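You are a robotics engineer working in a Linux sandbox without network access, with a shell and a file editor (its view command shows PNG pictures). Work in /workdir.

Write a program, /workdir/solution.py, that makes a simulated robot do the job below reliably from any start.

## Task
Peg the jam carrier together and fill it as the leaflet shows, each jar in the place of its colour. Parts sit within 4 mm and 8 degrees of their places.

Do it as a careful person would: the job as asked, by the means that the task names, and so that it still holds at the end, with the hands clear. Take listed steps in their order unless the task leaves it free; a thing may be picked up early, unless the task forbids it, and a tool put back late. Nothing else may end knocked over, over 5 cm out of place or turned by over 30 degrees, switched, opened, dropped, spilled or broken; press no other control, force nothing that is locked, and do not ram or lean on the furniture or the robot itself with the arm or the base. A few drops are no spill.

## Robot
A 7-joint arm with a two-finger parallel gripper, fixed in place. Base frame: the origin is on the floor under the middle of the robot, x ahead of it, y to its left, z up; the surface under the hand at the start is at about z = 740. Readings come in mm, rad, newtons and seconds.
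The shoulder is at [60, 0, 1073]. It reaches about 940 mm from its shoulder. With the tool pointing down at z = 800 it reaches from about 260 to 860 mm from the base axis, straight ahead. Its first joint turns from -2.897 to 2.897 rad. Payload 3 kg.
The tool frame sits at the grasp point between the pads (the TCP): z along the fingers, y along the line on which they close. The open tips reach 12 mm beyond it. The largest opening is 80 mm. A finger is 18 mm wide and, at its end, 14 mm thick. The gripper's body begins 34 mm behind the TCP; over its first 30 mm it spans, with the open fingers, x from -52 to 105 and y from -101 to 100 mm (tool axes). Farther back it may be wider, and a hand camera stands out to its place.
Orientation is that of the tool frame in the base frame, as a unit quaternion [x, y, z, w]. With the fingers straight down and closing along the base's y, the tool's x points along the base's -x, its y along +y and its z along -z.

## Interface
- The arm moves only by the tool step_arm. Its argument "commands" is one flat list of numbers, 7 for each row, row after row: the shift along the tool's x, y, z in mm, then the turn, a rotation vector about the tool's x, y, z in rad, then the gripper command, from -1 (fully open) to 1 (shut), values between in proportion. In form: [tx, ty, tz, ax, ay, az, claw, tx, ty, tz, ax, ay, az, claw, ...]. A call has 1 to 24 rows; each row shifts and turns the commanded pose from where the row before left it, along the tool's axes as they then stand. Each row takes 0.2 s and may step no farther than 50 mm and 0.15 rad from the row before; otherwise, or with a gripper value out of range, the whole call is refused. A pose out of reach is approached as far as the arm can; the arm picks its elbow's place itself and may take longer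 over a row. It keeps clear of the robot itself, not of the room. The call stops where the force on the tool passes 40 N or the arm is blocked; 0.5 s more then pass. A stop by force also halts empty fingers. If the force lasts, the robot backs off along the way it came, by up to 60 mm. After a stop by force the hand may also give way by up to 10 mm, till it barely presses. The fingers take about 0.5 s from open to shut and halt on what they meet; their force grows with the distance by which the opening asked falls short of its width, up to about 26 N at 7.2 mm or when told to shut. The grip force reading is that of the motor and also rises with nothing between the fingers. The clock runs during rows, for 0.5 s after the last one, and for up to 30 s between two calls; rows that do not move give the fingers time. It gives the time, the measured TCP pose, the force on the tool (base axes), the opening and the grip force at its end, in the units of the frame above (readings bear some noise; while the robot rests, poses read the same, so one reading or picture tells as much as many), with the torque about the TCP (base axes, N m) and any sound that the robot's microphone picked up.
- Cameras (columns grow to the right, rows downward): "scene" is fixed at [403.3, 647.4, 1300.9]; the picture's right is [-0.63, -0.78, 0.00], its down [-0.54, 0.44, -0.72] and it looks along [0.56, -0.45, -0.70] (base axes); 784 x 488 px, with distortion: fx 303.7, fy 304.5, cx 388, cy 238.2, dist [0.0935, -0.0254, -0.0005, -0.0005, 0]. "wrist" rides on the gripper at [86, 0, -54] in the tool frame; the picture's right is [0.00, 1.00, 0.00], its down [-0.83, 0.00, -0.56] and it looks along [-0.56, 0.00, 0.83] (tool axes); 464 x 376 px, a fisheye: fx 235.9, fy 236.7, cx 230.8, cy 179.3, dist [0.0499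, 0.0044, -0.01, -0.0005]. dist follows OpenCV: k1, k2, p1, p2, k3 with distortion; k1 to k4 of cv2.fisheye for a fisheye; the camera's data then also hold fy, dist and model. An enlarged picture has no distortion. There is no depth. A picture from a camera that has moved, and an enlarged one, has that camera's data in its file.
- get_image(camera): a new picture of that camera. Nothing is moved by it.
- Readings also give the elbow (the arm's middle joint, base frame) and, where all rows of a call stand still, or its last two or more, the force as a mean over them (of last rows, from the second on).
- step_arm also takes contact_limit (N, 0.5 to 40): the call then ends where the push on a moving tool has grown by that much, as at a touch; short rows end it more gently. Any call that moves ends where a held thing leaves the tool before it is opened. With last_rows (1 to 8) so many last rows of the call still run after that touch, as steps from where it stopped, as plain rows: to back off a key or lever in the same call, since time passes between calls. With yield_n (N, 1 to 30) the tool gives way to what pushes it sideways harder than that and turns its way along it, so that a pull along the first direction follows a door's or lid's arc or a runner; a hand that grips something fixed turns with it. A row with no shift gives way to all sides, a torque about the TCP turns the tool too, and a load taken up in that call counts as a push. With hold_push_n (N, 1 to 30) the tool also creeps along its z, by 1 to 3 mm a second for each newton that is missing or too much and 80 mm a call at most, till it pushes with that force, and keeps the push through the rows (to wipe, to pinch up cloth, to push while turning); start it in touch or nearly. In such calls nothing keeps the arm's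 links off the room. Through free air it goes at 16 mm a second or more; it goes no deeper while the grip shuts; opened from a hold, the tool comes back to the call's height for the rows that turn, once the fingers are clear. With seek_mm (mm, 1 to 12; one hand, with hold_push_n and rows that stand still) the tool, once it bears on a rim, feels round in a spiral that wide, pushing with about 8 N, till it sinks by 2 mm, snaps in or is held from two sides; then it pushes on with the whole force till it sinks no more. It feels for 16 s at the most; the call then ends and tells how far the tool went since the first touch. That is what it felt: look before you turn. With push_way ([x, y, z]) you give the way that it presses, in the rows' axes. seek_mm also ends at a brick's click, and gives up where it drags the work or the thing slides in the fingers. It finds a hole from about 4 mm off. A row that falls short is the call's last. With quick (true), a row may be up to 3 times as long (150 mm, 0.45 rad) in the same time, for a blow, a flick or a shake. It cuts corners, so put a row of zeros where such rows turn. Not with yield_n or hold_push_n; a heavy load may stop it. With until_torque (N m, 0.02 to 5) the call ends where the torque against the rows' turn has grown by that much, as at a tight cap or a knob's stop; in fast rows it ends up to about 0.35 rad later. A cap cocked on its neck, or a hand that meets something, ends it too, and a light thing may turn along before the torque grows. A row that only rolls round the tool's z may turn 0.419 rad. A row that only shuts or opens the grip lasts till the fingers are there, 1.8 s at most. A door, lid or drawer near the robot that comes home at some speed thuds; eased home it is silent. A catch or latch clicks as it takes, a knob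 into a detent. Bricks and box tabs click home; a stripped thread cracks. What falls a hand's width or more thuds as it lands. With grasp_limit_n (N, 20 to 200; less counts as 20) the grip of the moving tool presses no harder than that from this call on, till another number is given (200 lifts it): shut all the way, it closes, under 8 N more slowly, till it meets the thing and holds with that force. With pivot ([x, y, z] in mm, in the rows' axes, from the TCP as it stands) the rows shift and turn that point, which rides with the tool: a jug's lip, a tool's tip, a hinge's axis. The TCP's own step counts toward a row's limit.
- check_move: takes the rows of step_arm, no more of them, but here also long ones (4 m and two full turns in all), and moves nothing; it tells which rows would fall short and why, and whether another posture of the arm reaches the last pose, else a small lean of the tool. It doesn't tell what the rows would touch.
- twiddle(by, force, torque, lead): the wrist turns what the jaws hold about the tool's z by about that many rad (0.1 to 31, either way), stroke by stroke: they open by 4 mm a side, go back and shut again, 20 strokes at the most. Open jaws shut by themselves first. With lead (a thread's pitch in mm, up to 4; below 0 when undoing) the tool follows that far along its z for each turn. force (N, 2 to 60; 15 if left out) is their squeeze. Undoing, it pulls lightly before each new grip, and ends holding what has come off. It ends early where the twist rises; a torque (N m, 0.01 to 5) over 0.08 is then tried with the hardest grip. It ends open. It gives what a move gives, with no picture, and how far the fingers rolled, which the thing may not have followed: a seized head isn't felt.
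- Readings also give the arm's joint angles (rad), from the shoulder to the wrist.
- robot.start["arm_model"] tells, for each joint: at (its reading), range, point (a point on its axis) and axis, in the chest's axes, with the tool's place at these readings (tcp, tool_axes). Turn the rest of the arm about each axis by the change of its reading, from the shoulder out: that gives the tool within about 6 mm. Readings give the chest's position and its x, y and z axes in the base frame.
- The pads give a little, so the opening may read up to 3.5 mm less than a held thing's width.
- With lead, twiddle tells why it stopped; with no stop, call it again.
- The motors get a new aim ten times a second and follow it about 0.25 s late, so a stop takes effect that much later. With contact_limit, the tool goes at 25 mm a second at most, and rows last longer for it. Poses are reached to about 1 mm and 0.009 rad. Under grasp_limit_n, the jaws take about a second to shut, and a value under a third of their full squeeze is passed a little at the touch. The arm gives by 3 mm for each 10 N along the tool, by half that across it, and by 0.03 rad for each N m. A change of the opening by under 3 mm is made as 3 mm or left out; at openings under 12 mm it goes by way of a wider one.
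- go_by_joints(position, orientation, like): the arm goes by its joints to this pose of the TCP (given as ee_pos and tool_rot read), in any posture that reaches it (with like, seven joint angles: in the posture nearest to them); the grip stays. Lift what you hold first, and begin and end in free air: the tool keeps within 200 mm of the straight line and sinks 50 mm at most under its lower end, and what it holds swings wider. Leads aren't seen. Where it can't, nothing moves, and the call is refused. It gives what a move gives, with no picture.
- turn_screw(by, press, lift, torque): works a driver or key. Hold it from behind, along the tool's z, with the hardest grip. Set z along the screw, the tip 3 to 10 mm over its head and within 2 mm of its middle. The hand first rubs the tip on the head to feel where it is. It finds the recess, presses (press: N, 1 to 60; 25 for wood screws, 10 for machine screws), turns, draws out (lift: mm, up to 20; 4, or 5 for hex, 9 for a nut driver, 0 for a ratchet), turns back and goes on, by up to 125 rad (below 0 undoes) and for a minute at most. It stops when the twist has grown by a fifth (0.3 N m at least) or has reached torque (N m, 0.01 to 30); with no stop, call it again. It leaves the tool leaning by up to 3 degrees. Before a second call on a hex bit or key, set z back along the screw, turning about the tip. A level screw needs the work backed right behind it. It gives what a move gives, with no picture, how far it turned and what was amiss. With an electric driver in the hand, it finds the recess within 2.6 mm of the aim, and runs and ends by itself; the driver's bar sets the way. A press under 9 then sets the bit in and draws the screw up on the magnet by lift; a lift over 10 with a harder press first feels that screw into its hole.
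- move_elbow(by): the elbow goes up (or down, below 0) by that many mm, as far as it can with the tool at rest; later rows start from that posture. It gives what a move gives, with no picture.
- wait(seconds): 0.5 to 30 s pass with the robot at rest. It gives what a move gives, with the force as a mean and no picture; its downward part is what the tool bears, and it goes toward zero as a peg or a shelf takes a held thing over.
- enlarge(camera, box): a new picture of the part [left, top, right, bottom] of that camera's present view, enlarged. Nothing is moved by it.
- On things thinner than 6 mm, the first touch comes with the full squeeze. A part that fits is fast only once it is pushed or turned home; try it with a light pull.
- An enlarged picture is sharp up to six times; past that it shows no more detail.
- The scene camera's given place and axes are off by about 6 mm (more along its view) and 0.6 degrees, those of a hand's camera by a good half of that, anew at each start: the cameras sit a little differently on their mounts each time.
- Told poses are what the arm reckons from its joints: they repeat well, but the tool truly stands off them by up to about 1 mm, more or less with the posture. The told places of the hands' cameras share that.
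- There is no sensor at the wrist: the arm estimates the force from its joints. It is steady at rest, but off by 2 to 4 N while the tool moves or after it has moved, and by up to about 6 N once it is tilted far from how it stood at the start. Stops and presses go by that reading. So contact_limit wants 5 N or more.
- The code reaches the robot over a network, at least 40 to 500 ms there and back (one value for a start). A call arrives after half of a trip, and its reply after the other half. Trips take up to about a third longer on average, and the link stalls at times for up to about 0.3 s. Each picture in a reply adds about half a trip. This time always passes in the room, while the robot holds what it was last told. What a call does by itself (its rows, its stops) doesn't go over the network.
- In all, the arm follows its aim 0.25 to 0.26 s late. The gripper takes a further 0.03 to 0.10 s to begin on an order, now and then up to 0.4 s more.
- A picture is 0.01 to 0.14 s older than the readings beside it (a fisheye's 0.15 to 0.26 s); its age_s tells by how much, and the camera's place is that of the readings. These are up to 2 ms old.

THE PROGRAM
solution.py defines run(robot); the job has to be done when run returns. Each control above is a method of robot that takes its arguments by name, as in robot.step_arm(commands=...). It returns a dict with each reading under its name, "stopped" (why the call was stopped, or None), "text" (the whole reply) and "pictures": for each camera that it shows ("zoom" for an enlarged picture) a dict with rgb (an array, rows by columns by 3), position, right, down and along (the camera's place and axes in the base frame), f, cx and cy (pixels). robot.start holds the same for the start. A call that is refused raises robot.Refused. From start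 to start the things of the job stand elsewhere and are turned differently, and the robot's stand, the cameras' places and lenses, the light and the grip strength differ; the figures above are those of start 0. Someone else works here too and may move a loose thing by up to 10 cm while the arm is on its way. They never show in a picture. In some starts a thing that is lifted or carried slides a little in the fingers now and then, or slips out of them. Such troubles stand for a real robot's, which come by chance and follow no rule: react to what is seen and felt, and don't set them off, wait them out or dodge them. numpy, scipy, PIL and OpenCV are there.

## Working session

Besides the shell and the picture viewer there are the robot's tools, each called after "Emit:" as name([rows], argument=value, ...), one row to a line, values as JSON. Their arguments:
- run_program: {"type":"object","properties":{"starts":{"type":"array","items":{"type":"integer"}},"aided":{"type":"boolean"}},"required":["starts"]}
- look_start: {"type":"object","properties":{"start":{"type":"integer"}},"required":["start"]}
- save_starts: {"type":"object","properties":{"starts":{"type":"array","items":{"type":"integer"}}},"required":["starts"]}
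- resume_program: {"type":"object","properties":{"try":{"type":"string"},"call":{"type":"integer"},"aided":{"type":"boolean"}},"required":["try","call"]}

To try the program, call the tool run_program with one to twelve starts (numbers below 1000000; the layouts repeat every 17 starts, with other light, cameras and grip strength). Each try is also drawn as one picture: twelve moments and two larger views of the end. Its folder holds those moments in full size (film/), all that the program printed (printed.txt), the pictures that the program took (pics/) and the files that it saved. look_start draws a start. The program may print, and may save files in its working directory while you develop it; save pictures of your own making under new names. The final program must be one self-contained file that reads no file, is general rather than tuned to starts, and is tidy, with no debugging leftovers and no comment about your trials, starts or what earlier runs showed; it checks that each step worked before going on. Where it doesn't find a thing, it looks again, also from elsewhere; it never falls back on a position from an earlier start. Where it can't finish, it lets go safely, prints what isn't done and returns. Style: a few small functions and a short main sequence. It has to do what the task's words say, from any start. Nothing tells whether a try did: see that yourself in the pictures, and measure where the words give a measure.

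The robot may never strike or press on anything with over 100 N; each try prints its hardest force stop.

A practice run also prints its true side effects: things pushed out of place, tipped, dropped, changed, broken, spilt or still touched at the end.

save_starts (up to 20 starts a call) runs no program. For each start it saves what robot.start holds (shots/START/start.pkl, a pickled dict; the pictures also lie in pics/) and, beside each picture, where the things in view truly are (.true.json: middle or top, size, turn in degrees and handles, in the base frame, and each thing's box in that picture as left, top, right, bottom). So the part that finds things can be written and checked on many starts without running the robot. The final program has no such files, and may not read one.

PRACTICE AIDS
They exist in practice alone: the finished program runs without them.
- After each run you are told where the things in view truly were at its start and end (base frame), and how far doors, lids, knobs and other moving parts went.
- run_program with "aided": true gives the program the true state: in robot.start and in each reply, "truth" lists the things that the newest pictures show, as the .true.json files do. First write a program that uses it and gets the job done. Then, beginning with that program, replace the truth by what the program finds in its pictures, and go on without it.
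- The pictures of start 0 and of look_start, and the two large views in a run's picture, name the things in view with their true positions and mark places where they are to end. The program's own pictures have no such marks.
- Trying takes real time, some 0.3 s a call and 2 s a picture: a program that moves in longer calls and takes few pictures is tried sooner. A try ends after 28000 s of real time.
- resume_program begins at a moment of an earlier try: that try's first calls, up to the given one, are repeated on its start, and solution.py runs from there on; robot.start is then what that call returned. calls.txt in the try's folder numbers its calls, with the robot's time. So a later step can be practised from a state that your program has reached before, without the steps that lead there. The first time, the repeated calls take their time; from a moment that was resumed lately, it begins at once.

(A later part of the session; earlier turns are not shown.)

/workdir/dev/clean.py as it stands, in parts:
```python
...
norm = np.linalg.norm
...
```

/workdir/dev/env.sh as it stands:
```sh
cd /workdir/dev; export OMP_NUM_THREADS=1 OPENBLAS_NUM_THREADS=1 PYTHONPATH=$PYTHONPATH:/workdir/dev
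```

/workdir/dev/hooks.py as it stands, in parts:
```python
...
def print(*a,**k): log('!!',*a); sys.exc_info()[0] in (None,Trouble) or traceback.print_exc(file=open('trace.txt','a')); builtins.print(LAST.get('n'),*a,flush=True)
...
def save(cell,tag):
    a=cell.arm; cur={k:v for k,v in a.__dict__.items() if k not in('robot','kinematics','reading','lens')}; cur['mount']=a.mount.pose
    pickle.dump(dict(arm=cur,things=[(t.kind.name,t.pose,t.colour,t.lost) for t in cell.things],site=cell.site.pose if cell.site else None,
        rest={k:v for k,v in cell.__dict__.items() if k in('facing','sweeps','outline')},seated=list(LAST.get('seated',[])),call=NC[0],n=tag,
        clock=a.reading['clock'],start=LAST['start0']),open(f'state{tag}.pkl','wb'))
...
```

Emit:
run_program(starts=[77,78,79,80,81,82,83,84,85,86], aided=false)

```text
start 77: the program ran to its end; ended at 1219 s after 877 calls; force stops 0; side effects: none; picture: runs/046_start77/film.png
truly, at the start (base frame, mm): carrier trough middle [449.0, 281.0, 770.0], turned -45.0 degrees; end board middle [121.0, 542.0, 826.0], turned -52.0 degrees; short divider middle [174.0, 475.0, 763.0], turned -52.0 degrees; end board middle [147.0, 509.0, 826.0], turned -52.0 degrees; short divider middle [199.0, 443.0, 763.0], turned -52.0 degrees; long divider middle [223.0, 411.0, 763.0], turned 38.0 degrees; handle bar middle [392.0, 114.0, 746.0], turned -46.0 degrees; peg middle [516.0, 684.0, 766.0], turned 140.0 degrees; peg middle [536.0, 507.0, 766.0], turned 12.0 degrees; peg middle [508.0, 377.0, 766.0], turned -31.0 degrees; peg middle [457.0, 712.0, 766.0], turned -69.0 degrees; peg middle [467.0, 666.0, 766.0], turned -17.0 degrees; peg middle [550.0, 403.0, 766.0], turned 64.0 degrees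; strawberry jam jar middle [818.0, -90.0, 773.0], turned 107.0 degrees; strawberry jam jar middle [593.0, 86.0, 773.0], turned -173.0 degrees; peach jam jar middle [841.0, 16.0, 773.0], turned 81.0 degrees
truly, at the end (base frame, mm): carrier trough middle [447.0, 290.0, 770.0], turned -44.0 degrees; end board middle [526.0, 214.0, 821.0], turned 136.0 degrees; short divider middle [473.0, 265.0, 782.0], turned -44.0 degrees; end board middle [370.0, 366.0, 821.0], turned -44.0 degrees; short divider middle [423.0, 314.0, 782.0], turned 136.0 degrees; long divider middle [448.0, 289.0, 782.0], turned 136.0 degrees; handle bar middle [447.0, 290.0, 877.0], turned -44.0 degrees; peg middle [359.0, 376.0, 889.0], turned -44.0 degrees; peg middle [391.0, 408.0, 769.0], turned 136.0 degrees; peg middle [567.0, 236.0, 769.0], turned 136.0 degrees; peg middle [328.0, 343.0, 769.0], turned 136.0 degrees; peg middle [536.0, 204.0, 889.0], turned 136.0 degrees; peg middle [504.0, 172.0, 769.0], turned -44.0 degrees; strawberry jam jar middle [424.0, 364.0, 797.0], turned -63.0 degrees; strawberry jam jar middle [372.0, 315.0, 797.0], turned 139.0 degrees; peach jam jar middle [472.0, 315.0, 797.0], turned 141.0 degrees
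the jar is not where it was; trying again
The carrier is pegged together and filled.

start 78: the program ran to its end; ended at 1528 s after 1097 calls; force stops 0; side effects: none; picture: runs/046_start78/film.png
truly, at the start (base frame, mm): carrier trough middle [466.0, 389.0, 770.0], turned -32.0 degrees; end board middle [59.0, 580.0, 826.0], turned -43.0 degrees; short divider middle [122.0, 522.0, 763.0], turned -43.0 degrees; end board middle [90.0, 551.0, 826.0], turned -43.0 degrees; short divider middle [152.0, 495.0, 763.0], turned -43.0 degrees; long divider middle [181.0, 467.0, 763.0], turned 47.0 degrees; handle bar middle [309.0, 241.0, 746.0], turned -35.0 degrees; peg middle [151.0, 723.0, 766.0], turned 87.0 degrees; peg middle [104.0, 706.0, 766.0], turned 134.0 degrees; peg middle [367.0, 573.0, 766.0], turned 59.0 degrees; peg middle [389.0, 654.0, 766.0], turned -163.0 degrees; peg middle [332.0, 322.0, 766.0], turned -74.0 degrees; peg middle [291.0, 478.0, 766.0], turned 57.0 degrees; strawberry jam jar middle [574.0, 133.0, 773.0], turned 42.0 degrees; strawberry jam jar middle [695.0, 301.0, 773.0], turned 157.0 degrees; peach jam jar middle [843.0, 226.0, 773.0], turned -178.0 degrees
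truly, at the end (base frame, mm): carrier trough middle [447.0, 369.0, 770.0], turned -40.0 degrees; end board middle [531.0, 300.0, 821.0], turned 140.0 degrees; short divider middle [474.0, 347.0, 782.0], turned -40.0 degrees; end board middle [363.0, 438.0, 821.0], turned -40.0 degrees; short divider middle [421.0, 391.0, 782.0], turned 140.0 degrees; long divider middle [448.0, 369.0, 782.0], turned 140.0 degrees; handle bar middle [447.0, 369.0, 877.0], turned 141.0 degrees; peg middle [323.0, 413.0, 769.0], turned -40.0 degrees; peg middle [352.0, 447.0, 889.0], turned -40.0 degrees; peg middle [571.0, 326.0, 769.0], turned -40.0 degrees; peg middle [381.0, 483.0, 769.0], turned 140.0 degrees; peg middle [513.0, 256.0, 769.0], turned -40.0 degrees; peg middle [542.0, 291.0, 889.0], turned -40.0 degrees; strawberry jam jar middle [417.0, 441.0, 797.0], turned 145.0 degrees; strawberry jam jar middle [371.0, 387.0, 797.0], turned 93.0 degrees; peach jam jar middle [427.0, 342.0, 797.0], turned -47.0 degrees
the arm stopped: the held thing left the tool; the commanded pose is now the measured one; trying again
the fingers missed the jar; trying again
The carrier is pegged together and filled.

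start 79: the program ran to its end; ended at 1578 s after 1007 calls; force stops 0; side effects: none; picture: runs/046_start79/film.png
truly, at the start (base frame, mm): carrier trough middle [469.0, 347.0, 770.0], turned -35.0 degrees; end board middle [176.0, 580.0, 826.0], turned -45.0 degrees; short divider middle [237.0, 519.0, 763.0], turned -45.0 degrees; end board middle [206.0, 550.0, 826.0], turned -45.0 degrees; short divider middle [265.0, 491.0, 763.0], turned -45.0 degrees; long divider middle [293.0, 462.0, 763.0], turned 45.0 degrees; handle bar middle [381.0, 238.0, 746.0], turned -42.0 degrees; peg middle [416.0, 708.0, 766.0], turned 143.0 degrees; peg middle [541.0, 500.0, 766.0], turned -42.0 degrees; peg middle [515.0, 622.0, 766.0], turned -138.0 degrees; peg middle [464.0, 790.0, 766.0], turned 37.0 degrees; peg middle [143.0, 679.0, 766.0], turned -165.0 degrees; peg middle [545.0, 570.0, 766.0], turned 31.0 degrees; strawberry jam jar middle [694.0, 255.0, 773.0], turned -107.0 degrees; strawberry jam jar middle [789.0, 141.0, 773.0], turned -19.0 degrees; peach jam jar middle [536.0, 107.0, 773.0], turned 102.0 degrees
truly, at the end (base frame, mm): carrier trough middle [522.0, 326.0, 770.0], turned -59.0 degrees; end board middle [577.0, 233.0, 821.0], turned 121.0 degrees; short divider middle [540.0, 295.0, 782.0], turned -59.0 degrees; end board middle [467.0, 420.0, 821.0], turned -59.0 degrees; short divider middle [504.0, 355.0, 782.0], turned -59.0 degrees; long divider middle [522.0, 325.0, 782.0], turned -60.0 degrees; handle bar middle [522.0, 326.0, 877.0], turned 121.0 degrees; peg middle [421.0, 408.0, 769.0], turned -59.0 degrees; peg middle [546.0, 198.0, 769.0], turned 121.0 degrees; peg middle [498.0, 454.0, 769.0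], turned 121.0 degrees; peg middle [584.0, 221.0, 889.0], turned 122.0 degrees; peg middle [460.0, 431.0, 889.0], turned -59.0 degrees; strawberry jam jar middle [456.0, 368.0, 797.0], turned -176.0 degrees; strawberry jam jar middle [516.0, 403.0, 797.0], turned 164.0 degrees; peach jam jar middle [552.0, 344.0, 797.0], turned 146.0 degrees; peach jam jar middle [491.0, 308.0, 797.0], turned 66.0 degrees
the jar is not where it was; trying again
The carrier is pegged together and filled.

start 80: the program ran to its end; ended at 1237 s after 799 calls; force stops 0; side effects: none; picture: runs/046_start80/film.png
truly, at the start (base frame, mm): carrier trough middle [343.0, 377.0, 770.0], turned -43.0 degrees; end board middle [14.0, 671.0, 826.0], turned -47.0 degrees; short divider middle [72.0, 608.0, 763.0], turned -47.0 degrees; end board middle [42.0, 640.0, 826.0], turned -47.0 degrees; short divider middle [99.0, 578.0, 763.0], turned -47.0 degrees; long divider middle [126.0, 549.0, 763.0], turned 43.0 degrees; handle bar middle [232.0, 279.0, 746.0], turned -54.0 degrees; peg middle [217.0, 849.0, 766.0], turned -35.0 degrees; peg middle [175.0, 792.0, 766.0], turned 68.0 degrees; peg middle [429.0, 574.0, 766.0], turned 114.0 degrees; peg middle [45.0, 795.0, 766.0], turned 84.0 degrees; peg middle [9.0, 737.0, 766.0], turned 140.0 degrees; peg middle [363.0, 612.0, 766.0], turned 112.0 degrees; strawberry jam jar middle [591.0, 376.0, 773.0], turned 169.0 degrees; strawberry jam jar middle [444.0, 106.0, 773.0], turned -78.0 degrees; peach jam jar middle [676.0, 68.0, 773.0], turned 120.0 degrees
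truly, at the end (base frame, mm): carrier trough middle [339.0, 380.0, 770.0], turned -43.0 degrees; end board middle [419.0, 304.0, 821.0], turned 137.0 degrees; short divider middle [364.0, 356.0, 782.0], turned -43.0 degrees; end board middle [260.0, 454.0, 821.0], turned -43.0 degrees; short divider middle [313.0, 404.0, 782.0], turned 137.0 degrees; long divider middle [338.0, 380.0, 782.0], turned 136.0 degrees; handle bar middle [339.0, 379.0, 877.0], turned -43.0 degrees; peg middle [250.0, 464.0, 889.0], turned 136.0 degrees; peg middle [428.0, 295.0, 889.0], turned 136.0 degrees; peg middle [397.0, 262.0, 769.0], turned 137.0 degrees; peg middle [219.0, 432.0, 769.0], turned -43.0 degrees; peg middle [281.0, 497.0, 769.0], turned 137.0 degrees; peg middle [459.0, 327.0, 769.0], turned 137.0 degrees; strawberry jam jar middle [264.0, 402.0, 797.0], turned 87.0 degrees; strawberry jam jar middle [312.0, 454.0, 797.0], turned 31.0 degrees; peach jam jar middle [316.0, 355.0, 797.0], turned -178.0 degrees
The carrier is pegged together and filled.

start 81: the program ran to its end; ended at 1278 s after 840 calls; force stops 0; side effects: none; picture: runs/046_start81/film.png
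truly, at the start (base frame, mm): carrier trough middle [677.0, -53.0, 770.0], turned 15.0 degrees; end board middle [558.0, 306.0, 826.0], turned -86.0 degrees; short divider middle [564.0, 220.0, 763.0], turned -86.0 degrees; end board middle [561.0, 264.0, 826.0], turned -86.0 degrees; short divider middle [567.0, 180.0, 763.0], turned -86.0 degrees; long divider middle [570.0, 140.0, 763.0], turned 4.0 degrees; handle bar middle [475.0, -61.0, 746.0], turned -92.0 degrees; peg middle [628.0, 388.0, 766.0], turned 9.0 degrees; peg middle [564.0, 364.0, 766.0], turned 143.0 degrees; peg middle [705.0, 105.0, 766.0], turned 173.0 degrees; peg middle [817.0, 109.0, 766.0], turned -101.0 degrees; peg middle [687.0, 361.0, 766.0], turned -39.0 degrees; peg middle [770.0, 296.0, 766.0], turned -67.0 degrees; strawberry jam jar middle [519.0, -324.0, 773.0], turned -21.0 degrees; strawberry jam jar middle [696.0, -572.0, 773.0], turned 55.0 degrees; peach jam jar middle [675.0, -372.0, 773.0], turned 60.0 degrees
truly, at the end (base frame, mm): carrier trough middle [578.0, -92.0, 770.0], turned 87.0 degrees; end board middle [571.0, -201.0, 821.0], turned 87.0 degrees; short divider middle [577.0, -128.0, 782.0], turned -93.0 degrees; end board middle [584.0, 16.0, 821.0], turned -93.0 degrees; short divider middle [581.0, -58.0, 782.0], turned 87.0 degrees; long divider middle [579.0, -92.0, 782.0], turned -94.0 degrees; handle bar middle [578.0, -93.0, 877.0], turned -93.0 degrees; peg middle [585.0, 30.0, 889.0], turned -94.0 degrees; peg middle [541.0, 33.0, 769.0], turned 87.0 degrees; peg middle [526.0, -212.0, 769.0], turned 87.0 degrees; peg middle [571.0, -215.0, 889.0], turned 86.0 degrees; peg middle [630.0, 28.0, 769.0], turned -93.0 degrees; strawberry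 jam jar middle [548.0, -20.0, 797.0], turned -100.0 degrees; strawberry jam jar middle [618.0, -25.0, 797.0], turned -114.0 degrees; peach jam jar middle [543.0, -92.0, 797.0], turned -109.0 degrees; peach jam jar middle [614.0, -95.0, 797.0], turned -175.0 degrees
The carrier is pegged together and filled.

start 82: the program ran to its end; ended at 1273 s after 953 calls; force stops 0; side effects: none; picture: runs/046_start82/film.png
truly, at the start (base frame, mm): carrier trough middle [485.0, 283.0, 770.0], turned -45.0 degrees; end board middle [182.0, 545.0, 826.0], turned -49.0 degrees; short divider middle [239.0, 480.0, 763.0], turned -49.0 degrees; end board middle [210.0, 513.0, 826.0], turned -49.0 degrees; short divider middle [265.0, 450.0, 763.0], turned -49.0 degrees; long divider middle [291.0, 420.0, 763.0], turned 41.0 degrees; handle bar middle [424.0, 176.0, 746.0], turned -47.0 degrees; peg middle [484.0, 661.0, 766.0], turned -62.0 degrees; peg middle [420.0, 691.0, 766.0], turned 11.0 degrees; peg middle [554.0, 498.0, 766.0], turned 121.0 degrees; peg middle [291.0, 287.0, 766.0], turned 138.0 degrees; peg middle [244.0, 674.0, 766.0], turned 38.0 degrees; peg middle [313.0, 667.0, 766.0], turned 58.0 degrees; strawberry jam jar middle [569.0, 39.0, 773.0], turned 21.0 degrees; strawberry jam jar middle [729.0, 289.0, 773.0], turned 112.0 degrees; peach jam jar middle [691.0, 140.0, 773.0], turned -165.0 degrees
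truly, at the end (base frame, mm): carrier trough middle [489.0, 281.0, 770.0], turned -45.0 degrees; end board middle [567.0, 205.0, 821.0], turned 136.0 degrees; short divider middle [514.0, 256.0, 782.0], turned -45.0 degrees; end board middle [413.0, 358.0, 821.0], turned -45.0 degrees; short divider middle [465.0, 305.0, 782.0], turned 135.0 degrees; long divider middle [490.0, 280.0, 782.0], turned -45.0 degrees; handle bar middle [490.0, 281.0, 877.0], turned -45.0 degrees; peg middle [434.0, 399.0, 769.0], turned 136.0 degrees; peg middle [576.0, 194.0, 889.0], turned -45.0 degrees; peg middle [545.0, 162.0, 769.0], turned -45.0 degrees; peg middle [403.0, 367.0, 889.0], turned 135.0 degrees; peg middle [371.0, 335.0, 769.0], turned 135.0 degrees; strawberry jam jar middle [413.0, 304.0, 797.0], turned -34.0 degrees; strawberry jam jar middle [464.0, 354.0, 797.0], turned 148.0 degrees; peach jam jar middle [515.0, 306.0, 797.0], turned 22.0 degrees; peach jam jar middle [465.0, 256.0, 797.0], turned -9.0 degrees
the arm stopped: stopped in row 4: the held thing left the tool; the commanded pose is now the measured one; trying again
the arm stopped: stopped in row 3: the held thing left the tool; the commanded pose is now the measured one; trying again
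the arm stopped: stopped in row 3: the held thing left the tool; the commanded pose is now the measured one; trying again
the arm stopped: the held thing left the tool; the commanded pose is now the measured one; trying again
The carrier is pegged together and filled.

start 83: the program ran to its end; ended at 1126 s after 737 calls; force stops 1, the hardest at 40 N; side effects: none; picture: runs/046_start83/film.png
truly, at the start (base frame, mm): carrier trough middle [452.0, 305.0, 770.0], turned -48.0 degrees; end board middle [98.0, 552.0, 826.0], turned -38.0 degrees; short divider middle [166.0, 500.0, 763.0], turned -38.0 degrees; end board middle [131.0, 527.0, 826.0], turned -38.0 degrees; short divider middle [197.0, 475.0, 763.0], turned -38.0 degrees; long divider middle [229.0, 451.0, 763.0], turned 52.0 degrees; handle bar middle [480.0, 52.0, 746.0], turned -63.0 degrees; peg middle [517.0, 497.0, 766.0], turned -152.0 degrees; peg middle [223.0, 666.0, 766.0], turned 19.0 degrees; peg middle [239.0, 718.0, 766.0], turned 156.0 degrees; peg middle [467.0, 506.0, 766.0], turned -64.0 degrees; peg middle [558.0, 452.0, 766.0], turned 170.0 degrees; peg middle [579.0, 357.0, 766.0], turned -60.0 degrees; strawberry jam jar middle [640.0, -90.0, 773.0], turned -111.0 degrees; strawberry jam jar middle [890.0, 195.0, 773.0], turned -47.0 degrees; peach jam jar middle [743.0, 40.0, 773.0], turned 121.0 degrees
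truly, at the end (base frame, mm): carrier trough middle [449.0, 308.0, 770.0], turned -48.0 degrees; end board middle [522.0, 227.0, 821.0], turned 132.0 degrees; short divider middle [472.0, 283.0, 782.0], turned -48.0 degrees; end board middle [376.0, 388.0, 821.0], turned -48.0 degrees; short divider middle [425.0, 335.0, 782.0], turned 132.0 degrees; long divider middle [448.0, 308.0, 782.0], turned -48.0 degrees; handle bar middle [449.0, 308.0, 877.0], turned -48.0 degrees; peg middle [333.0, 370.0, 769.0], turned -48.0 degrees; peg middle [532.0, 216.0, 889.0], turned 132.0 degrees; peg middle [367.0, 398.0, 889.0], turned -48.0 degrees; peg middle [400.0, 430.0, 769.0], turned -48.0 degrees; peg middle [564.0, 247.0, 769.0], turned 132.0 degrees; peg middle [498.0, 187.0, 769.0], turned 132.0 degrees; strawberry jam jar middle [376.0, 337.0, 797.0], turned -146.0 degrees; strawberry jam jar middle [427.0, 384.0, 797.0], turned 136.0 degrees; peach jam jar middle [474.0, 332.0, 797.0], turned 169.0 degrees
The carrier is pegged together and filled.

start 84: the program ran to its end; ended at 1179 s after 822 calls; force stops 0; side effects: none; picture: runs/046_start84/film.png
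truly, at the start (base frame, mm): carrier trough middle [552.0, 198.0, 770.0], turned -45.0 degrees; end board middle [247.0, 390.0, 826.0], turned -46.0 degrees; short divider middle [307.0, 328.0, 763.0], turned -46.0 degrees; end board middle [276.0, 360.0, 826.0], turned -46.0 degrees; short divider middle [334.0, 299.0, 763.0], turned -46.0 degrees; long divider middle [362.0, 270.0, 763.0], turned 44.0 degrees; handle bar middle [555.0, -8.0, 746.0], turned -57.0 degrees; peg middle [473.0, 611.0, 766.0], turned -98.0 degrees; peg middle [529.0, 643.0, 766.0], turned -29.0 degrees; peg middle [638.0, 358.0, 766.0], turned 105.0 degrees; peg middle [291.0, 558.0, 766.0], turned 168.0 degrees; peg middle [693.0, 300.0, 766.0], turned -109.0 degrees; peg middle [672.0, 238.0, 766.0], turned -170.0 degrees; strawberry jam jar middle [754.0, 185.0, 773.0], turned 113.0 degrees; strawberry jam jar middle [894.0, 67.0, 773.0], turned -70.0 degrees; peach jam jar middle [760.0, 49.0, 773.0], turned 131.0 degrees
truly, at the end (base frame, mm): carrier trough middle [551.0, 161.0, 770.0], turned -79.0 degrees; end board middle [571.0, 54.0, 821.0], turned 101.0 degrees; short divider middle [558.0, 126.0, 782.0], turned -79.0 degrees; end board middle [531.0, 268.0, 821.0], turned -79.0 degrees; short divider middle [545.0, 195.0, 782.0], turned 101.0 degrees; long divider middle [552.0, 161.0, 782.0], turned 101.0 degrees; handle bar middle [551.0, 161.0, 877.0], turned -79.0 degrees; peg middle [485.0, 274.0, 769.0], turned -79.0 degrees; peg middle [528.0, 281.0, 889.0], turned -79.0 degrees; peg middle [573.0, 291.0, 769.0], turned 101.0 degrees; peg middle [575.0, 40.0, 889.0], turned -79.0 degrees; peg middle [530.0, 32.0, 769.0], turned 101.0 degrees; strawberry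 jam jar middle [504.0, 223.0, 797.0], turned 8.0 degrees; strawberry jam jar middle [574.0, 236.0, 797.0], turned 59.0 degrees; peach jam jar middle [517.0, 155.0, 797.0], turned -72.0 degrees; peach jam jar middle [586.0, 167.0, 797.0], turned -65.0 degrees
The carrier is pegged together and filled.

start 85: the program ran to its end; ended at 1542 s after 850 calls; force stops 0; side effects: none; picture: runs/046_start85/film.png
truly, at the start (base frame, mm): carrier trough middle [583.0, 99.0, 770.0], turned -91.0 degrees; end board middle [522.0, 511.0, 826.0], turned -93.0 degrees; short divider middle [517.0, 426.0, 763.0], turned -93.0 degrees; end board middle [519.0, 469.0, 826.0], turned -93.0 degrees; short divider middle [515.0, 386.0, 763.0], turned -93.0 degrees; long divider middle [512.0, 346.0, 763.0], turned -3.0 degrees; handle bar middle [468.0, -191.0, 746.0], turned -91.0 degrees; peg middle [455.0, 286.0, 766.0], turned 53.0 degrees; peg middle [568.0, 594.0, 766.0], turned 44.0 degrees; peg middle [516.0, 276.0, 766.0], turned -154.0 degrees; peg middle [814.0, 412.0, 766.0], turned 160.0 degrees; peg middle [673.0, 276.0, 766.0], turned 144.0 degrees; peg middle [707.0, 306.0, 766.0], turned 98.0 degrees; strawberry jam jar middle [413.0, 83.0, 773.0], turned -170.0 degrees; strawberry jam jar middle [737.0, -209.0, 773.0], turned -100.0 degrees; peach jam jar middle [574.0, -199.0, 773.0], turned -63.0 degrees
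truly, at the end (base frame, mm): carrier trough middle [585.0, 89.0, 770.0], turned -90.0 degrees; end board middle [584.0, -19.0, 821.0], turned 90.0 degrees; short divider middle [585.0, 54.0, 782.0], turned -90.0 degrees; end board middle [585.0, 198.0, 821.0], turned -90.0 degrees; short divider middle [586.0, 124.0, 782.0], turned 90.0 degrees; long divider middle [586.0, 89.0, 782.0], turned 90.0 degrees; handle bar middle [585.0, 89.0, 877.0], turned -90.0 degrees; peg middle [540.0, -33.0, 769.0], turned -90.0 degrees; peg middle [585.0, 211.0, 889.0], turned -90.0 degrees; peg middle [585.0, -34.0, 889.0], turned 89.0 degrees; peg middle [540.0, 212.0, 769.0], turned 90.0 degrees; peg middle [630.0, -33.0, 769.0], turned 90.0 degrees; strawberry jam jar middle [550.0, 159.0, 797.0], turned 88.0 degrees; strawberry jam jar middle [620.0, 161.0, 797.0], turned -119.0 degrees; peach jam jar middle [550.0, 90.0, 797.0], turned -21.0 degrees; peach jam jar middle [621.0, 90.0, 797.0], turned -37.0 degrees
the jar is not where it was; trying again
The carrier is pegged together and filled.

start 86: the program ran to its end; ended at 1630 s after 1103 calls; force stops 0; side effects: none; picture: runs/046_start86/film.png
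truly, at the start (base frame, mm): carrier trough middle [699.0, 295.0, 770.0], turned -39.0 degrees; end board middle [268.0, 467.0, 826.0], turned -41.0 degrees; short divider middle [333.0, 411.0, 763.0], turned -41.0 degrees; end board middle [300.0, 440.0, 826.0], turned -41.0 degrees; short divider middle [363.0, 385.0, 763.0], turned -41.0 degrees; long divider middle [393.0, 358.0, 763.0], turned 49.0 degrees; handle bar middle [548.0, 91.0, 746.0], turned -49.0 degrees; peg middle [511.0, 629.0, 766.0], turned -112.0 degrees; peg middle [550.0, 594.0, 766.0], turned -52.0 degrees; peg middle [480.0, 366.0, 766.0], turned -172.0 degrees; peg middle [248.0, 545.0, 766.0], turned 138.0 degrees; peg middle [596.0, 491.0, 766.0], turned 111.0 degrees; peg middle [524.0, 461.0, 766.0], turned -115.0 degrees; strawberry jam jar middle [929.0, -156.0, 773.0], turned -34.0 degrees; strawberry jam jar middle [807.0, -119.0, 773.0], turned -96.0 degrees; peach jam jar middle [665.0, 85.0, 773.0], turned -66.0 degrees
truly, at the end (base frame, mm): carrier trough middle [631.0, 238.0, 770.0], turned -70.0 degrees; end board middle [669.0, 135.0, 821.0], turned 110.0 degrees; short divider middle [643.0, 204.0, 782.0], turned -70.0 degrees; end board middle [594.0, 339.0, 821.0], turned -70.0 degrees; short divider middle [620.0, 270.0, 782.0], turned 110.0 degrees; long divider middle [631.0, 237.0, 782.0], turned 110.0 degrees; handle bar middle [631.0, 237.0, 877.0], turned -70.0 degrees; peg middle [547.0, 338.0, 769.0], turned 110.0 degrees; peg middle [673.0, 122.0, 889.0], turned 110.0 degrees; peg middle [631.0, 107.0, 769.0], turned -70.0 degrees; peg middle [589.0, 352.0, 889.0], turned -70.0 degrees; peg middle [632.0, 369.0, 769.0], turned 110.0 degrees;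 strawberry jam jar middle [576.0, 292.0, 797.0], turned 51.0 degrees; strawberry jam jar middle [639.0, 316.0, 797.0], turned 30.0 degrees; peach jam jar middle [599.0, 224.0, 797.0], turned -47.0 degrees; peach jam jar middle [665.0, 249.0, 797.0], turned 13.0 degrees
the peg has slid in the fingers; trying again
the fingers missed the jar; trying again
The carrier is pegged together and filled.
```

```bash
cd /workdir; ls runs/046_start77 runs/046_start77/film; cat dev/t61.py | head -50; python3 -c "
from PIL import Image
print(Image.open('runs/046_start77/film.png').size)
import glob
for f in sorted(glob.glob('runs/046_start77/film/*')): 
    if f.endswith(('png','jpg')): print(f, Image.open(f).size)
"
```

```text
runs/046_start77:
calls.txt
film
film.png
pics
printed.txt
solution.py

runs/046_start77/film:
00_0s.png
01_63s.png
02_101s.png
03_148s.png
04_206s.png
05_291s.png
06_405s.png
07_556s.png
08_765s.png
09_895s.png
10_1048s.png
11_1219s.png
import glob,re,numpy as np
np.set_printoptions(precision=1,suppress=True,linewidth=200)
D=[]
for f in sorted(glob.glob('/workdir/runs/0[2-4]*/log.txt')):
    t=open(f).read()
    m=re.search(r'INSPECT (.*) #',t)
    if not m: continue
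    I=[np.array(x.split(),float) for x in re.findall(r'\[([^\]]*)\]',m.group(1))]
    if len(I)!=18: continue
    for n in range(10,16):
        s=re.search(r'== STEP %d .*?(?=== STEP)'%n,t,re.S)
        if not s: continue
        S=[np.array(x.split(),float) for x in re.findall(r'seated \[([^\]]*)\]',s.group(0))]; g=re.findall(r'PICK jar \w+ grip (\d+)',s.group(0))
        if not S: continue
        a,b=np.hypot(*S[-1][:2]),np.hypot(*I[n-1][:2]); D.append((a,b,np.hypot(*(S[-1]-I[n-1])[:2]),int(g[-1]),np.hypot(*S[0][:2])))
        if len(S)>1 or a>1.8 or b>2.2: print(f[14:-8],n,'grip',g,*[x[:2] for x in S],'->',I[n-1][:2])
D=np.array(D); print(len(D),np.percentile(D[:,:3],[50,90,97,100],axis=0))
for g in np.unique(D[:,3]): print(g,(D[:,3]==g).sum(),D[D[:,3]==g,4].mean().round(2),D[D[:,3]==g,1].mean().round(2))
(1280, 1000)
runs/046_start77/film/00_0s.png (640, 400)
runs/046_start77/film/01_63s.png (640, 400)
runs/046_start77/film/02_101s.png (640, 400)
runs/046_start77/film/03_148s.png (640, 400)
runs/046_start77/film/04_206s.png (640, 400)
runs/046_start77/film/05_291s.png (640, 400)
runs/046_start77/film/06_405s.png (640, 400)
runs/046_start77/film/07_556s.png (640, 400)
runs/046_start77/film/08_765s.png (640, 400)
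runs/046_start77/film/09_895s.png (640, 400)
runs/046_start77/film/10_1048s.png (640, 400)
runs/046_start77/film/11_1219s.png (640, 400)
```

View /workdir/runs/046_start77/film.png

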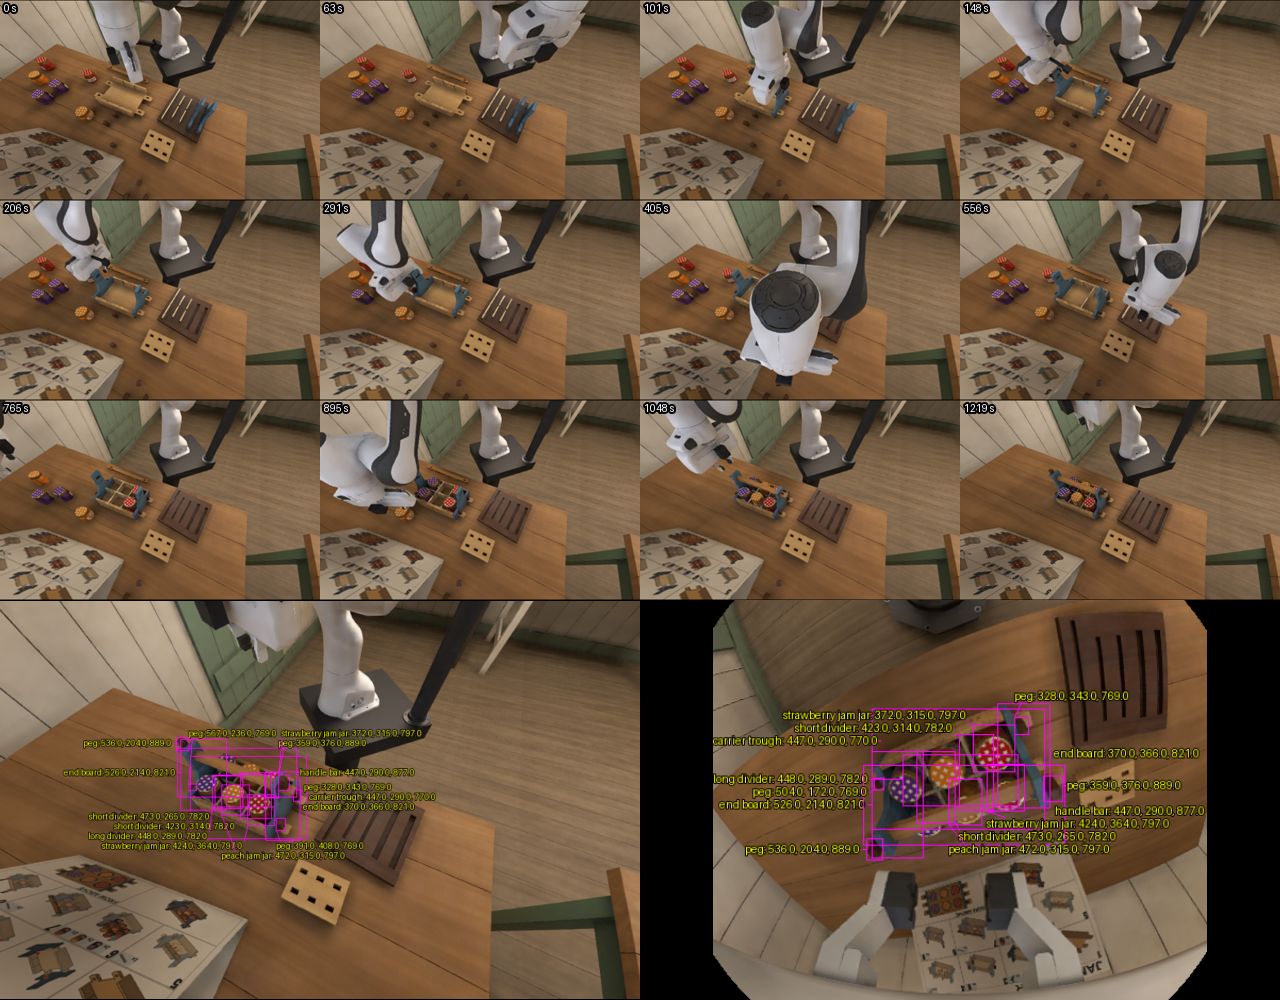

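```bash
cd /workdir/dev; . ./env.sh; cmp clean.py ../solution.py && echo same; cmp ../solution.py ../runs/046_start77/solution.py && echo same_as_run
cat > t70.py <<'EOF'
import numpy as np
from scipy.optimize import least_squares
E={
77:"T447,290,770,-44 B526,214,821,136 S473,265,782,-44 B370,366,821,-44 S423,314,782,136 L448,289,782,136 H447,290,877,-44 P359,376,889,-44 P391,408,769,136 P567,236,769,136 P328,343,769,136 P536,204,889,136 P504,172,769,-44 R424,364,797,0 R372,315,797,0 O472,315,797,0",
78:"T447,369,770,-40 B531,300,821,140 S474,347,782,-40 B363,438,821,-40 S421,391,782,140 L448,369,782,140 H447,369,877,141 P323,413,769,-40 P352,447,889,-40 P571,326,769,-40 P381,483,769,140 P513,256,769,-40 P542,291,889,-40 R417,441,797,0 R371,387,797,0 O427,342,797,0",
79:"T522,326,770,-59 B577,233,821,121 S540,295,782,-59 B467,420,821,-59 S504,355,782,-59 L522,325,782,-60 H522,326,877,121 P421,408,769,-59 P546,198,769,121 P498,454,769,121 P584,221,889,122 P460,431,889,-59 R456,368,797,0 R516,403,797,0 O552,344,797,0 O491,308,797,0",
80:"T339,380,770,-43 B419,304,821,137 S364,356,782,-43 B260,454,821,-43 S313,404,782,137 L338,380,782,136 H339,379,877,-43 P250,464,889,136 P428,295,889,136 P397,262,769,137 P219,432,769,-43 P281,497,769,137 P459,327,769,137 R264,402,797,0 R312,454,797,0 O316,355,797,0",
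81:"T578,-92,770,87 B571,-201,821,87 S577,-128,782,-93 B584,16,821,-93 S581,-58,782,87 L579,-92,782,-94 H578,-93,877,-93 P585,30,889,-94 P541,33,769,87 P526,-212,769,87 P571,-215,889,86 P630,28,769,-93 R548,-20,797,0 R618,-25,797,0 O543,-92,797,0 O614,-95,797,0",
82:"T489,281,770,-45 B567,205,821,136 S514,256,782,-45 B413,358,821,-45 S465,305,782,135 L490,280,782,-45 H490,281,877,-45 P434,399,769,136 P576,194,889,-45 P545,162,769,-45 P403,367,889,135 P371,335,769,135 R413,304,797,0 R464,354,797,0 O515,306,797,0 O465,256,797,0",
83:"T449,308,770,-48 B522,227,821,132 S472,283,782,-48 B376,388,821,-48 S425,335,782,132 L448,308,782,-48 H449,308,877,-48 P333,370,769,-48 P532,216,889,132 P367,398,889,-48 P400,430,769,-48 P564,247,769,132 P498,187,769,132 R376,337,797,0 R427,384,797,0 O474,332,797,0",
84:"T551,161,770,-79 B571,54,821,101 S558,126,782,-79 B531,268,821,-79 S545,195,782,101 L552,161,782,101 H551,161,877,-79 P485,274,769,-79 P528,281,889,-79 P573,291,769,101 P575,40,889,-79 P530,32,769,101 R504,223,797,0 R574,236,797,0 O517,155,797,0 O586,167,797,0",
85:"T585,89,770,-90 B584,-19,821,90 S585,54,782,-90 B585,198,821,-90 S586,124,782,90 L586,89,782,90 H585,89,877,-90 P540,-33,769,-90 P585,211,889,-90 P585,-34,889,89 P540,212,769,90 P630,-33,769,90 R550,159,797,0 R620,161,797,0 O550,90,797,0 O621,90,797,0",
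86:"T631,238,770,-70 B669,135,821,110 S643,204,782,-70 B594,339,821,-70 S620,270,782,110 L631,237,782,110 H631,237,877,-70 P547,338,769,110 P673,122,889,110 P631,107,769,-70 P589,352,889,-70 P632,369,769,110 R576,292,797,0 R639,316,797,0 O599,224,797,0 O665,249,797,0"}
N={'B':[(108,0,821),(-108,0,821)],'S':[(35,0,782),(-35,0,782)],'L':[(0,0,782)],'H':[(0,0,877)],
'P':[(a*122.5,b*45,769) for a in(1,-1) for b in(1,-1)]+[(122.5,0,889),(-122.5,0,889)],
'R':[(a*70,b*35,797) for a in(1,-1) for b in(1,-1)],'O':[(0,35,797),(0,-35,797)]}
for s,t in E.items():
    I=[(w[0],np.array(w[1:].split(','),float)) for w in t.split()]
    T=I[0][1]; a=np.radians(T[3]); R=np.array([[np.cos(a),np.sin(a),0],[-np.sin(a),np.cos(a),0],[0,0,1]])
    out={}; ang=0
    for k,v in I[1:]:
        p=R@(v[:3]-[T[0],T[1],0]); d=min(np.linalg.norm(p-n) for n in N[k]); out[k]=max(out.get(k,0),round(d,1))
        if k not in 'RO': ang=max(ang,abs((v[3]-T[3]+90)%180-90))
    print(s,{k:float(v) for k,v in out.items()},'max turn',ang)
EOF
python3 t70.py
ls ../runs/046_start77/pics | tail -8
python3 - <<'EOF'
from PIL import Image, ImageDraw
import glob
W=Image.new('RGB',(5*300,2*3*0+2*300),'white')
for k,s in enumerate(range(77,87)):
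    f=sorted(glob.glob(f'/workdir/runs/046_start{s}/film/11_*'))[0]
    print(s,f.split('/')[-1],len(glob.glob(f'/workdir/runs/046_start{s}/pics/*')))
EOF
```

```text
same
same_as_run
77 {'B': 1.6, 'S': 1.2, 'L': 1.4, 'H': 0.0, 'P': 1.4, 'R': 3.0, 'O': 0.7} max turn 0
78 {'B': 1.3, 'S': 1.0, 'L': 1.0, 'H': 0.0, 'P': 1.8, 'R': 1.1, 'O': 2.5} max turn 1.0
79 {'B': 1.6, 'S': 1.0, 'L': 1.0, 'H': 0.0, 'P': 1.1, 'R': 1.0, 'O': 1.0} max turn 1.0
80 {'B': 2.6, 'S': 0.6, 'L': 1.0, 'H': 1.0, 'P': 2.4, 'R': 0.7, 'O': 1.1} max turn 1.0
81 {'B': 1.8, 'S': 1.5, 'L': 1.0, 'H': 1.0, 'P': 1.6, 'R': 1.8, 'O': 1.8} max turn 1.0
82 {'B': 1.7, 'S': 1.1, 'L': 1.4, 'H': 1.0, 'P': 1.3, 'R': 2.5, 'O': 1.3} max turn 1.0
83 {'B': 1.0, 'S': 1.1, 'L': 1.0, 'H': 0.0, 'P': 1.4, 'R': 1.3, 'O': 1.2} max turn 0
84 {'B': 1.2, 'S': 0.8, 'L': 1.0, 'H': 0.0, 'P': 2.0, 'R': 2.0, 'O': 0.9} max turn 0
85 {'B': 1.0, 'S': 1.0, 'L': 1.0, 'H': 0.0, 'P': 0.5, 'R': 2.0, 'O': 1.4} max turn 1.0
86 {'B': 1.8, 'S': 1.3, 'L': 1.0, 'H': 1.0, 'P': 1.1, 'R': 1.8, 'O': 2.2} max turn 0
923_zoom.json
923_zoom.png
926_zoom.json
926_zoom.png
929_zoom.json
929_zoom.png
932_zoom.json
932_zoom.png
77 11_1219s.png 446
78 11_1528s.png 548
79 11_1578s.png 500
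80 11_1237s.png 412
81 11_1278s.png 420
82 11_1273s.png 486
83 11_1126s.png 380
84 11_1179s.png 408
85 11_1542s.png 436
86 11_1630s.png 538
```

```bash
cd /workdir/dev; . ./env.sh; cat > /tmp/mm.py <<'EOF'
from PIL import Image, ImageDraw
import glob,re
def key(f): return int(f.split('/')[-1].split('_')[0])
for name,idx in (('a',-1),('b',-3)):
    W=Image.new('RGB',(4*400,3*330),'white')
    for k,s in enumerate(range(77,87)):
        fs=sorted(glob.glob(f'/workdir/runs/046_start{s}/pics/*_zoom.png'),key=key)
        im=Image.open(fs[idx]).convert('RGB'); im.thumbnail((400,330))
        ImageDraw.Draw(im).text((4,4),str(s),fill='yellow')
        W.paste(im,(k%4*400,k//4*330))
    W.save(f'/tmp/end_{name}.jpg',quality=90)
EOF
python3 /tmp/mm.py; sed -n 1,60p p2_view.py; grep -n "def refit_seated" -A28 p*.py; grep -n "def confirm" -A22 p*.py; cat ../runs/046_start77/pics/932_zoom.json; grep -n "^STEPS\|def leaflet_steps" -A22 p*.py | head -70
```

```text
# ---------------------------------------------------------------- pictures

class View:
    """An enlarged picture, with the tool's pose at the time."""

    def __init__(self, picture, tool, opening, mount=SimpleNamespace(pose=pose())):
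        self.rgb, self.changes = picture["rgb"], None
        self.tones = np.sqrt(self.rgb.astype(np.float32) * 255)
        self.f, self.centre = picture["f"], np.array([picture["cx"], picture["cy"]])
        self.size = np.array(self.rgb.shape[1::-1])
        self.told, self.mount = told_pose(picture), mount
        self.tool, self.hand = tool, [(PALM, tool)] + hand_parts(tool, opening)[1:]

    @property
    def camera(self):
        return self.told @ self.mount.pose

    def project(self, points):
        local = apply(inv(self.camera), points)
        return self.centre + self.f * local[..., :2] / np.maximum(local[..., 2:], 1)

    def rays(self, pixels):
        flat = (np.asarray(pixels, float) - self.centre) / self.f
        return unit(np.insert(flat, 2, 1, axis=-1) @ self.camera[:3, :3].T)

    def at_height(self, pixels, height):
        rays, eye = self.rays(pixels), self.camera[:3, 3]
        return eye + rays * (TABLE + height - eye[2]) / np.minimum(rays[..., 2:], -0.05)

    def pixel_mm(self, point):
        return apply(inv(self.camera), point)[2] / self.f

    def shows(self, points, blockers=(), border=4):
        """Which of the points lie in the picture with nothing known in front of them."""
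        pixels, eye = self.project(points), self.camera[:3, 3]
        free = ((pixels > border) & (pixels < self.size - 1 - border)).all(-1)
        for shape, place in list(blockers) + self.hand:
            to_middle, ways = apply(place, shape.middle) - eye, unit(points - eye)
            near = free & (norm(np.cross(ways, to_middle), axis=1) < shape.radius)
            if near.any():
                free[near] = ~shape.hides(apply(inv(place), points[near]), apply(inv(place), eye))
        return free

    def outline(self, shape, place, blockers=(), most=5000):
        """The visible edge points of a shape, their pixels and the normals there."""
        points, tangents = shape.edges(apply(inv(place), self.camera[:3, 3]))
        thin = slice(None, None, len(points) // (2 * most) + 1)
        points, tangents = apply(place, points[thin]), tangents[thin] @ place[:3, :3].T
        seen = self.shows(points, [(shape, place), *blockers]) & (points[:, 2] > TABLE - 3)
        points, pixels = points[seen], self.project(points[seen])
        along = self.project(points + 0.1 * tangents[seen]) - pixels
        return points, pixels, unit(along)[:, ::-1] * (1, -1)

    def sample(self, image, pixels):
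        grid = np.float32(pixels).reshape(len(pixels), -1, 2)
        values = cv2.remap(image, grid, None, cv2.INTER_LINEAR, borderMode=cv2.BORDER_REPLICATE)
        return values.reshape(pixels.shape[:-1] + image.shape[2:])

p7_look.py:49:def refit_seated(kind, home, views, blockers):
p7_look.py-50-    """Fits a part at its seat, free to lie off it where it has play, though not to sink below it."""
p7_look.py-51-    moves = np.array(list(product(*[np.arange(-(play // 1.3), play // 1.3 + 1) * 1.3 for play in kind.play])))
p7_look.py-52-    moves, spread = moves[moves[:, 2] >= 0] @ home[:3, :3].T, (*kind.play / 2, 1e-5, 1e-5, 1e-5)
p7_look.py-53-    place, score = refit(kind.shape, home, views, blockers, [home], moves, 1.3, (spread, spread), home)
p7_look.py-54-    return shift(z=max(0, home[2, 3] - place[2, 3])) @ place, score
p7_look.py-55-
p7_look.py-56-
p7_look.py-57-def showing(views, shape, place, share=0.7, blockers=()):
p7_look.py-58-    """The pictures in which more than that share of a shape's corners show."""
p7_look.py-59-    return [view for view in views if view.shows(apply(place, shape.corners), blockers).mean() > share]
p7_look.py-60-
p7_look.py-61-
p7_look.py-62-def detect(cell, chart, kind, count, shape=None):
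p7_look.py-63-    """Up to so many poses of upright things of a kind that the chart shows and that are not yet known."""
p7_look.py-64-    shape, known, tries, found = shape or kind.shape, cell.others(), [], []
p7_look.py-65-    for merit, place in chart.scan(shape, pose(), known, 2 * count + 4) if count else ():
p7_look.py-66-        if views := showing(chart.views, shape, place, 0):
p7_look.py-67-            place, score = refit_standing(shape, place, views, cell.blockers())
p7_look.py-68-            tries.append((merit * score, place))
p7_look.py-69-    for score, place in sorted(tries, key=lambda entry: -entry[0]):
p7_look.py-70-        if score > 0.36 and len(found) < count and gaps(shape, place[None], known).min(initial=0) > -4:
p7_look.py-71-            found.append(place)
p7_look.py-72-            known.append(Thing(kind, place, shape))
p7_look.py-73-    return found
p7_look.py-74-
p7_look.py-75-
p7_look.py-76-def colours(points, views, blockers):
p7_look.py-77-    return np.concatenate([view.sample(view.rgb, view.project(points))[view.shows(points, blockers)] for view in views])
p7_look.py:41:def confirm(cell, thing, views, radius=10):
p7_look.py-42-    """Corrects a standing thing's pose from pictures; returns whether they show it."""
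p7_look.py-43-    place, score = refit_standing(thing.shape, thing.pose, views, cell.blockers(thing), radius)
p7_look.py-44-    if score > SURE:
p7_look.py-45-        thing.pose = place
p7_look.py-46-    return score > SURE
p7_look.py-47-
p7_look.py-48-
p7_look.py-49-def refit_seated(kind, home, views, blockers):
p7_look.py-50-    """Fits a part at its seat, free to lie off it where it has play, though not to sink below it."""
p7_look.py-51-    moves = np.array(list(product(*[np.arange(-(play // 1.3), play // 1.3 + 1) * 1.3 for play in kind.play])))
p7_look.py-52-    moves, spread = moves[moves[:, 2] >= 0] @ home[:3, :3].T, (*kind.play / 2, 1e-5, 1e-5, 1e-5)
p7_look.py-53-    place, score = refit(kind.shape, home, views, blockers, [home], moves, 1.3, (spread, spread), home)
p7_look.py-54-    return shift(z=max(0, home[2, 3] - place[2, 3])) @ place, score
p7_look.py-55-
p7_look.py-56-
p7_look.py-57-def showing(views, shape, place, share=0.7, blockers=()):
p7_look.py-58-    """The pictures in which more than that share of a shape's corners show."""
p7_look.py-59-    return [view for view in views if view.shows(apply(place, shape.corners), blockers).mean() > share]
p7_look.py-60-
p7_look.py-61-
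p7_look.py-62-def detect(cell, chart, kind, count, shape=None):
p7_look.py-63-    """Up to so many poses of upright things of a kind that the chart shows and that are not yet known."""
{"position": [272.1, 217.0, 1156.7], "right": [-0.3867, 0.9222, 0.0007], "down": [0.7977, 0.3341, 0.502], "along": [0.4627, 0.1947, -0.8649], "f": 466.7, "cx": 216.1, "cy": 256.4, "age_s": 0.195}p1_geom.py:357:def leaflet_steps(rows=(-35, 35)):
p1_geom.py-358-    """Each step is a kind of part, its colour, and the ways in which it may sit in the trough's frame."""
p1_geom.py-359-    return ([(BOARDS, "", [end @ shift(108)]) for end in ENDS[::-1]]
p1_geom.py-360-            + [(PEGS, "", [end @ shift(122.5, y, 2.6)]) for end in ENDS for y in (-45, 45)]
p1_geom.py-361-            + [(SHORTS, "", [shift(x, 0, 24) @ end for end in ENDS]) for x in (-35, 35)]
p1_geom.py-362-            + [(LONGS, "", [shift(z=24) @ QUARTER @ end for end in ENDS])]
p1_geom.py-363-            + [(JARS, colour, [shift(x, y, 24) @ spin for spin in JARS.turns])
p1_geom.py-364-               for colour, x in (("red", -70), ("purple", 70), ("orange", 0)) for y in rows]
p1_geom.py-365-            + [(HANDLES, "", [end @ shift(z=132) for end in ENDS])]
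p1_geom.py-366-            + [(PEGS, "", [end @ shift(122.5, 0, 122.3)]) for end in ENDS])
p1_geom.py-367-
p1_geom.py-368-
p1_geom.py:369:STEPS = leaflet_steps()
p1_geom.py-370-FINISHED = joined([(TROUGH, pose())] + [(kind.shape, seats[0]) for kind, _, seats in STEPS])
p1_geom.py-371-FOOTING = Shape([box(-164, 164, -79, 79, 0, 60)], 50.0, 50.0)
p1_geom.py-372-ELBOW_ROOM = Shape([*FOOTING.pieces, box(-220, 220, -64, 64, 30, 90), box(-265, 265, -64, 64, 46, 90),
p1_geom.py-373-                    box(-180, 180, -148, 148, 64, 200)], 50.0, 10.0)
p1_geom.py-374-
p1_geom.py-375-
p1_geom.py-376-class Thing:
p1_geom.py-377-    def __init__(self, kind, place, shape=None):
p1_geom.py-378-        self.kind, self.pose, self.shape = kind, place, shape or kind.shape
p1_geom.py-379-        self.colour, self.lost = "", False
p1_geom.py-380-
p1_geom.py-381-    @property
p1_geom.py-382-    def middle(self):
p1_geom.py-383-        return apply(self.pose, self.shape.middle)
```

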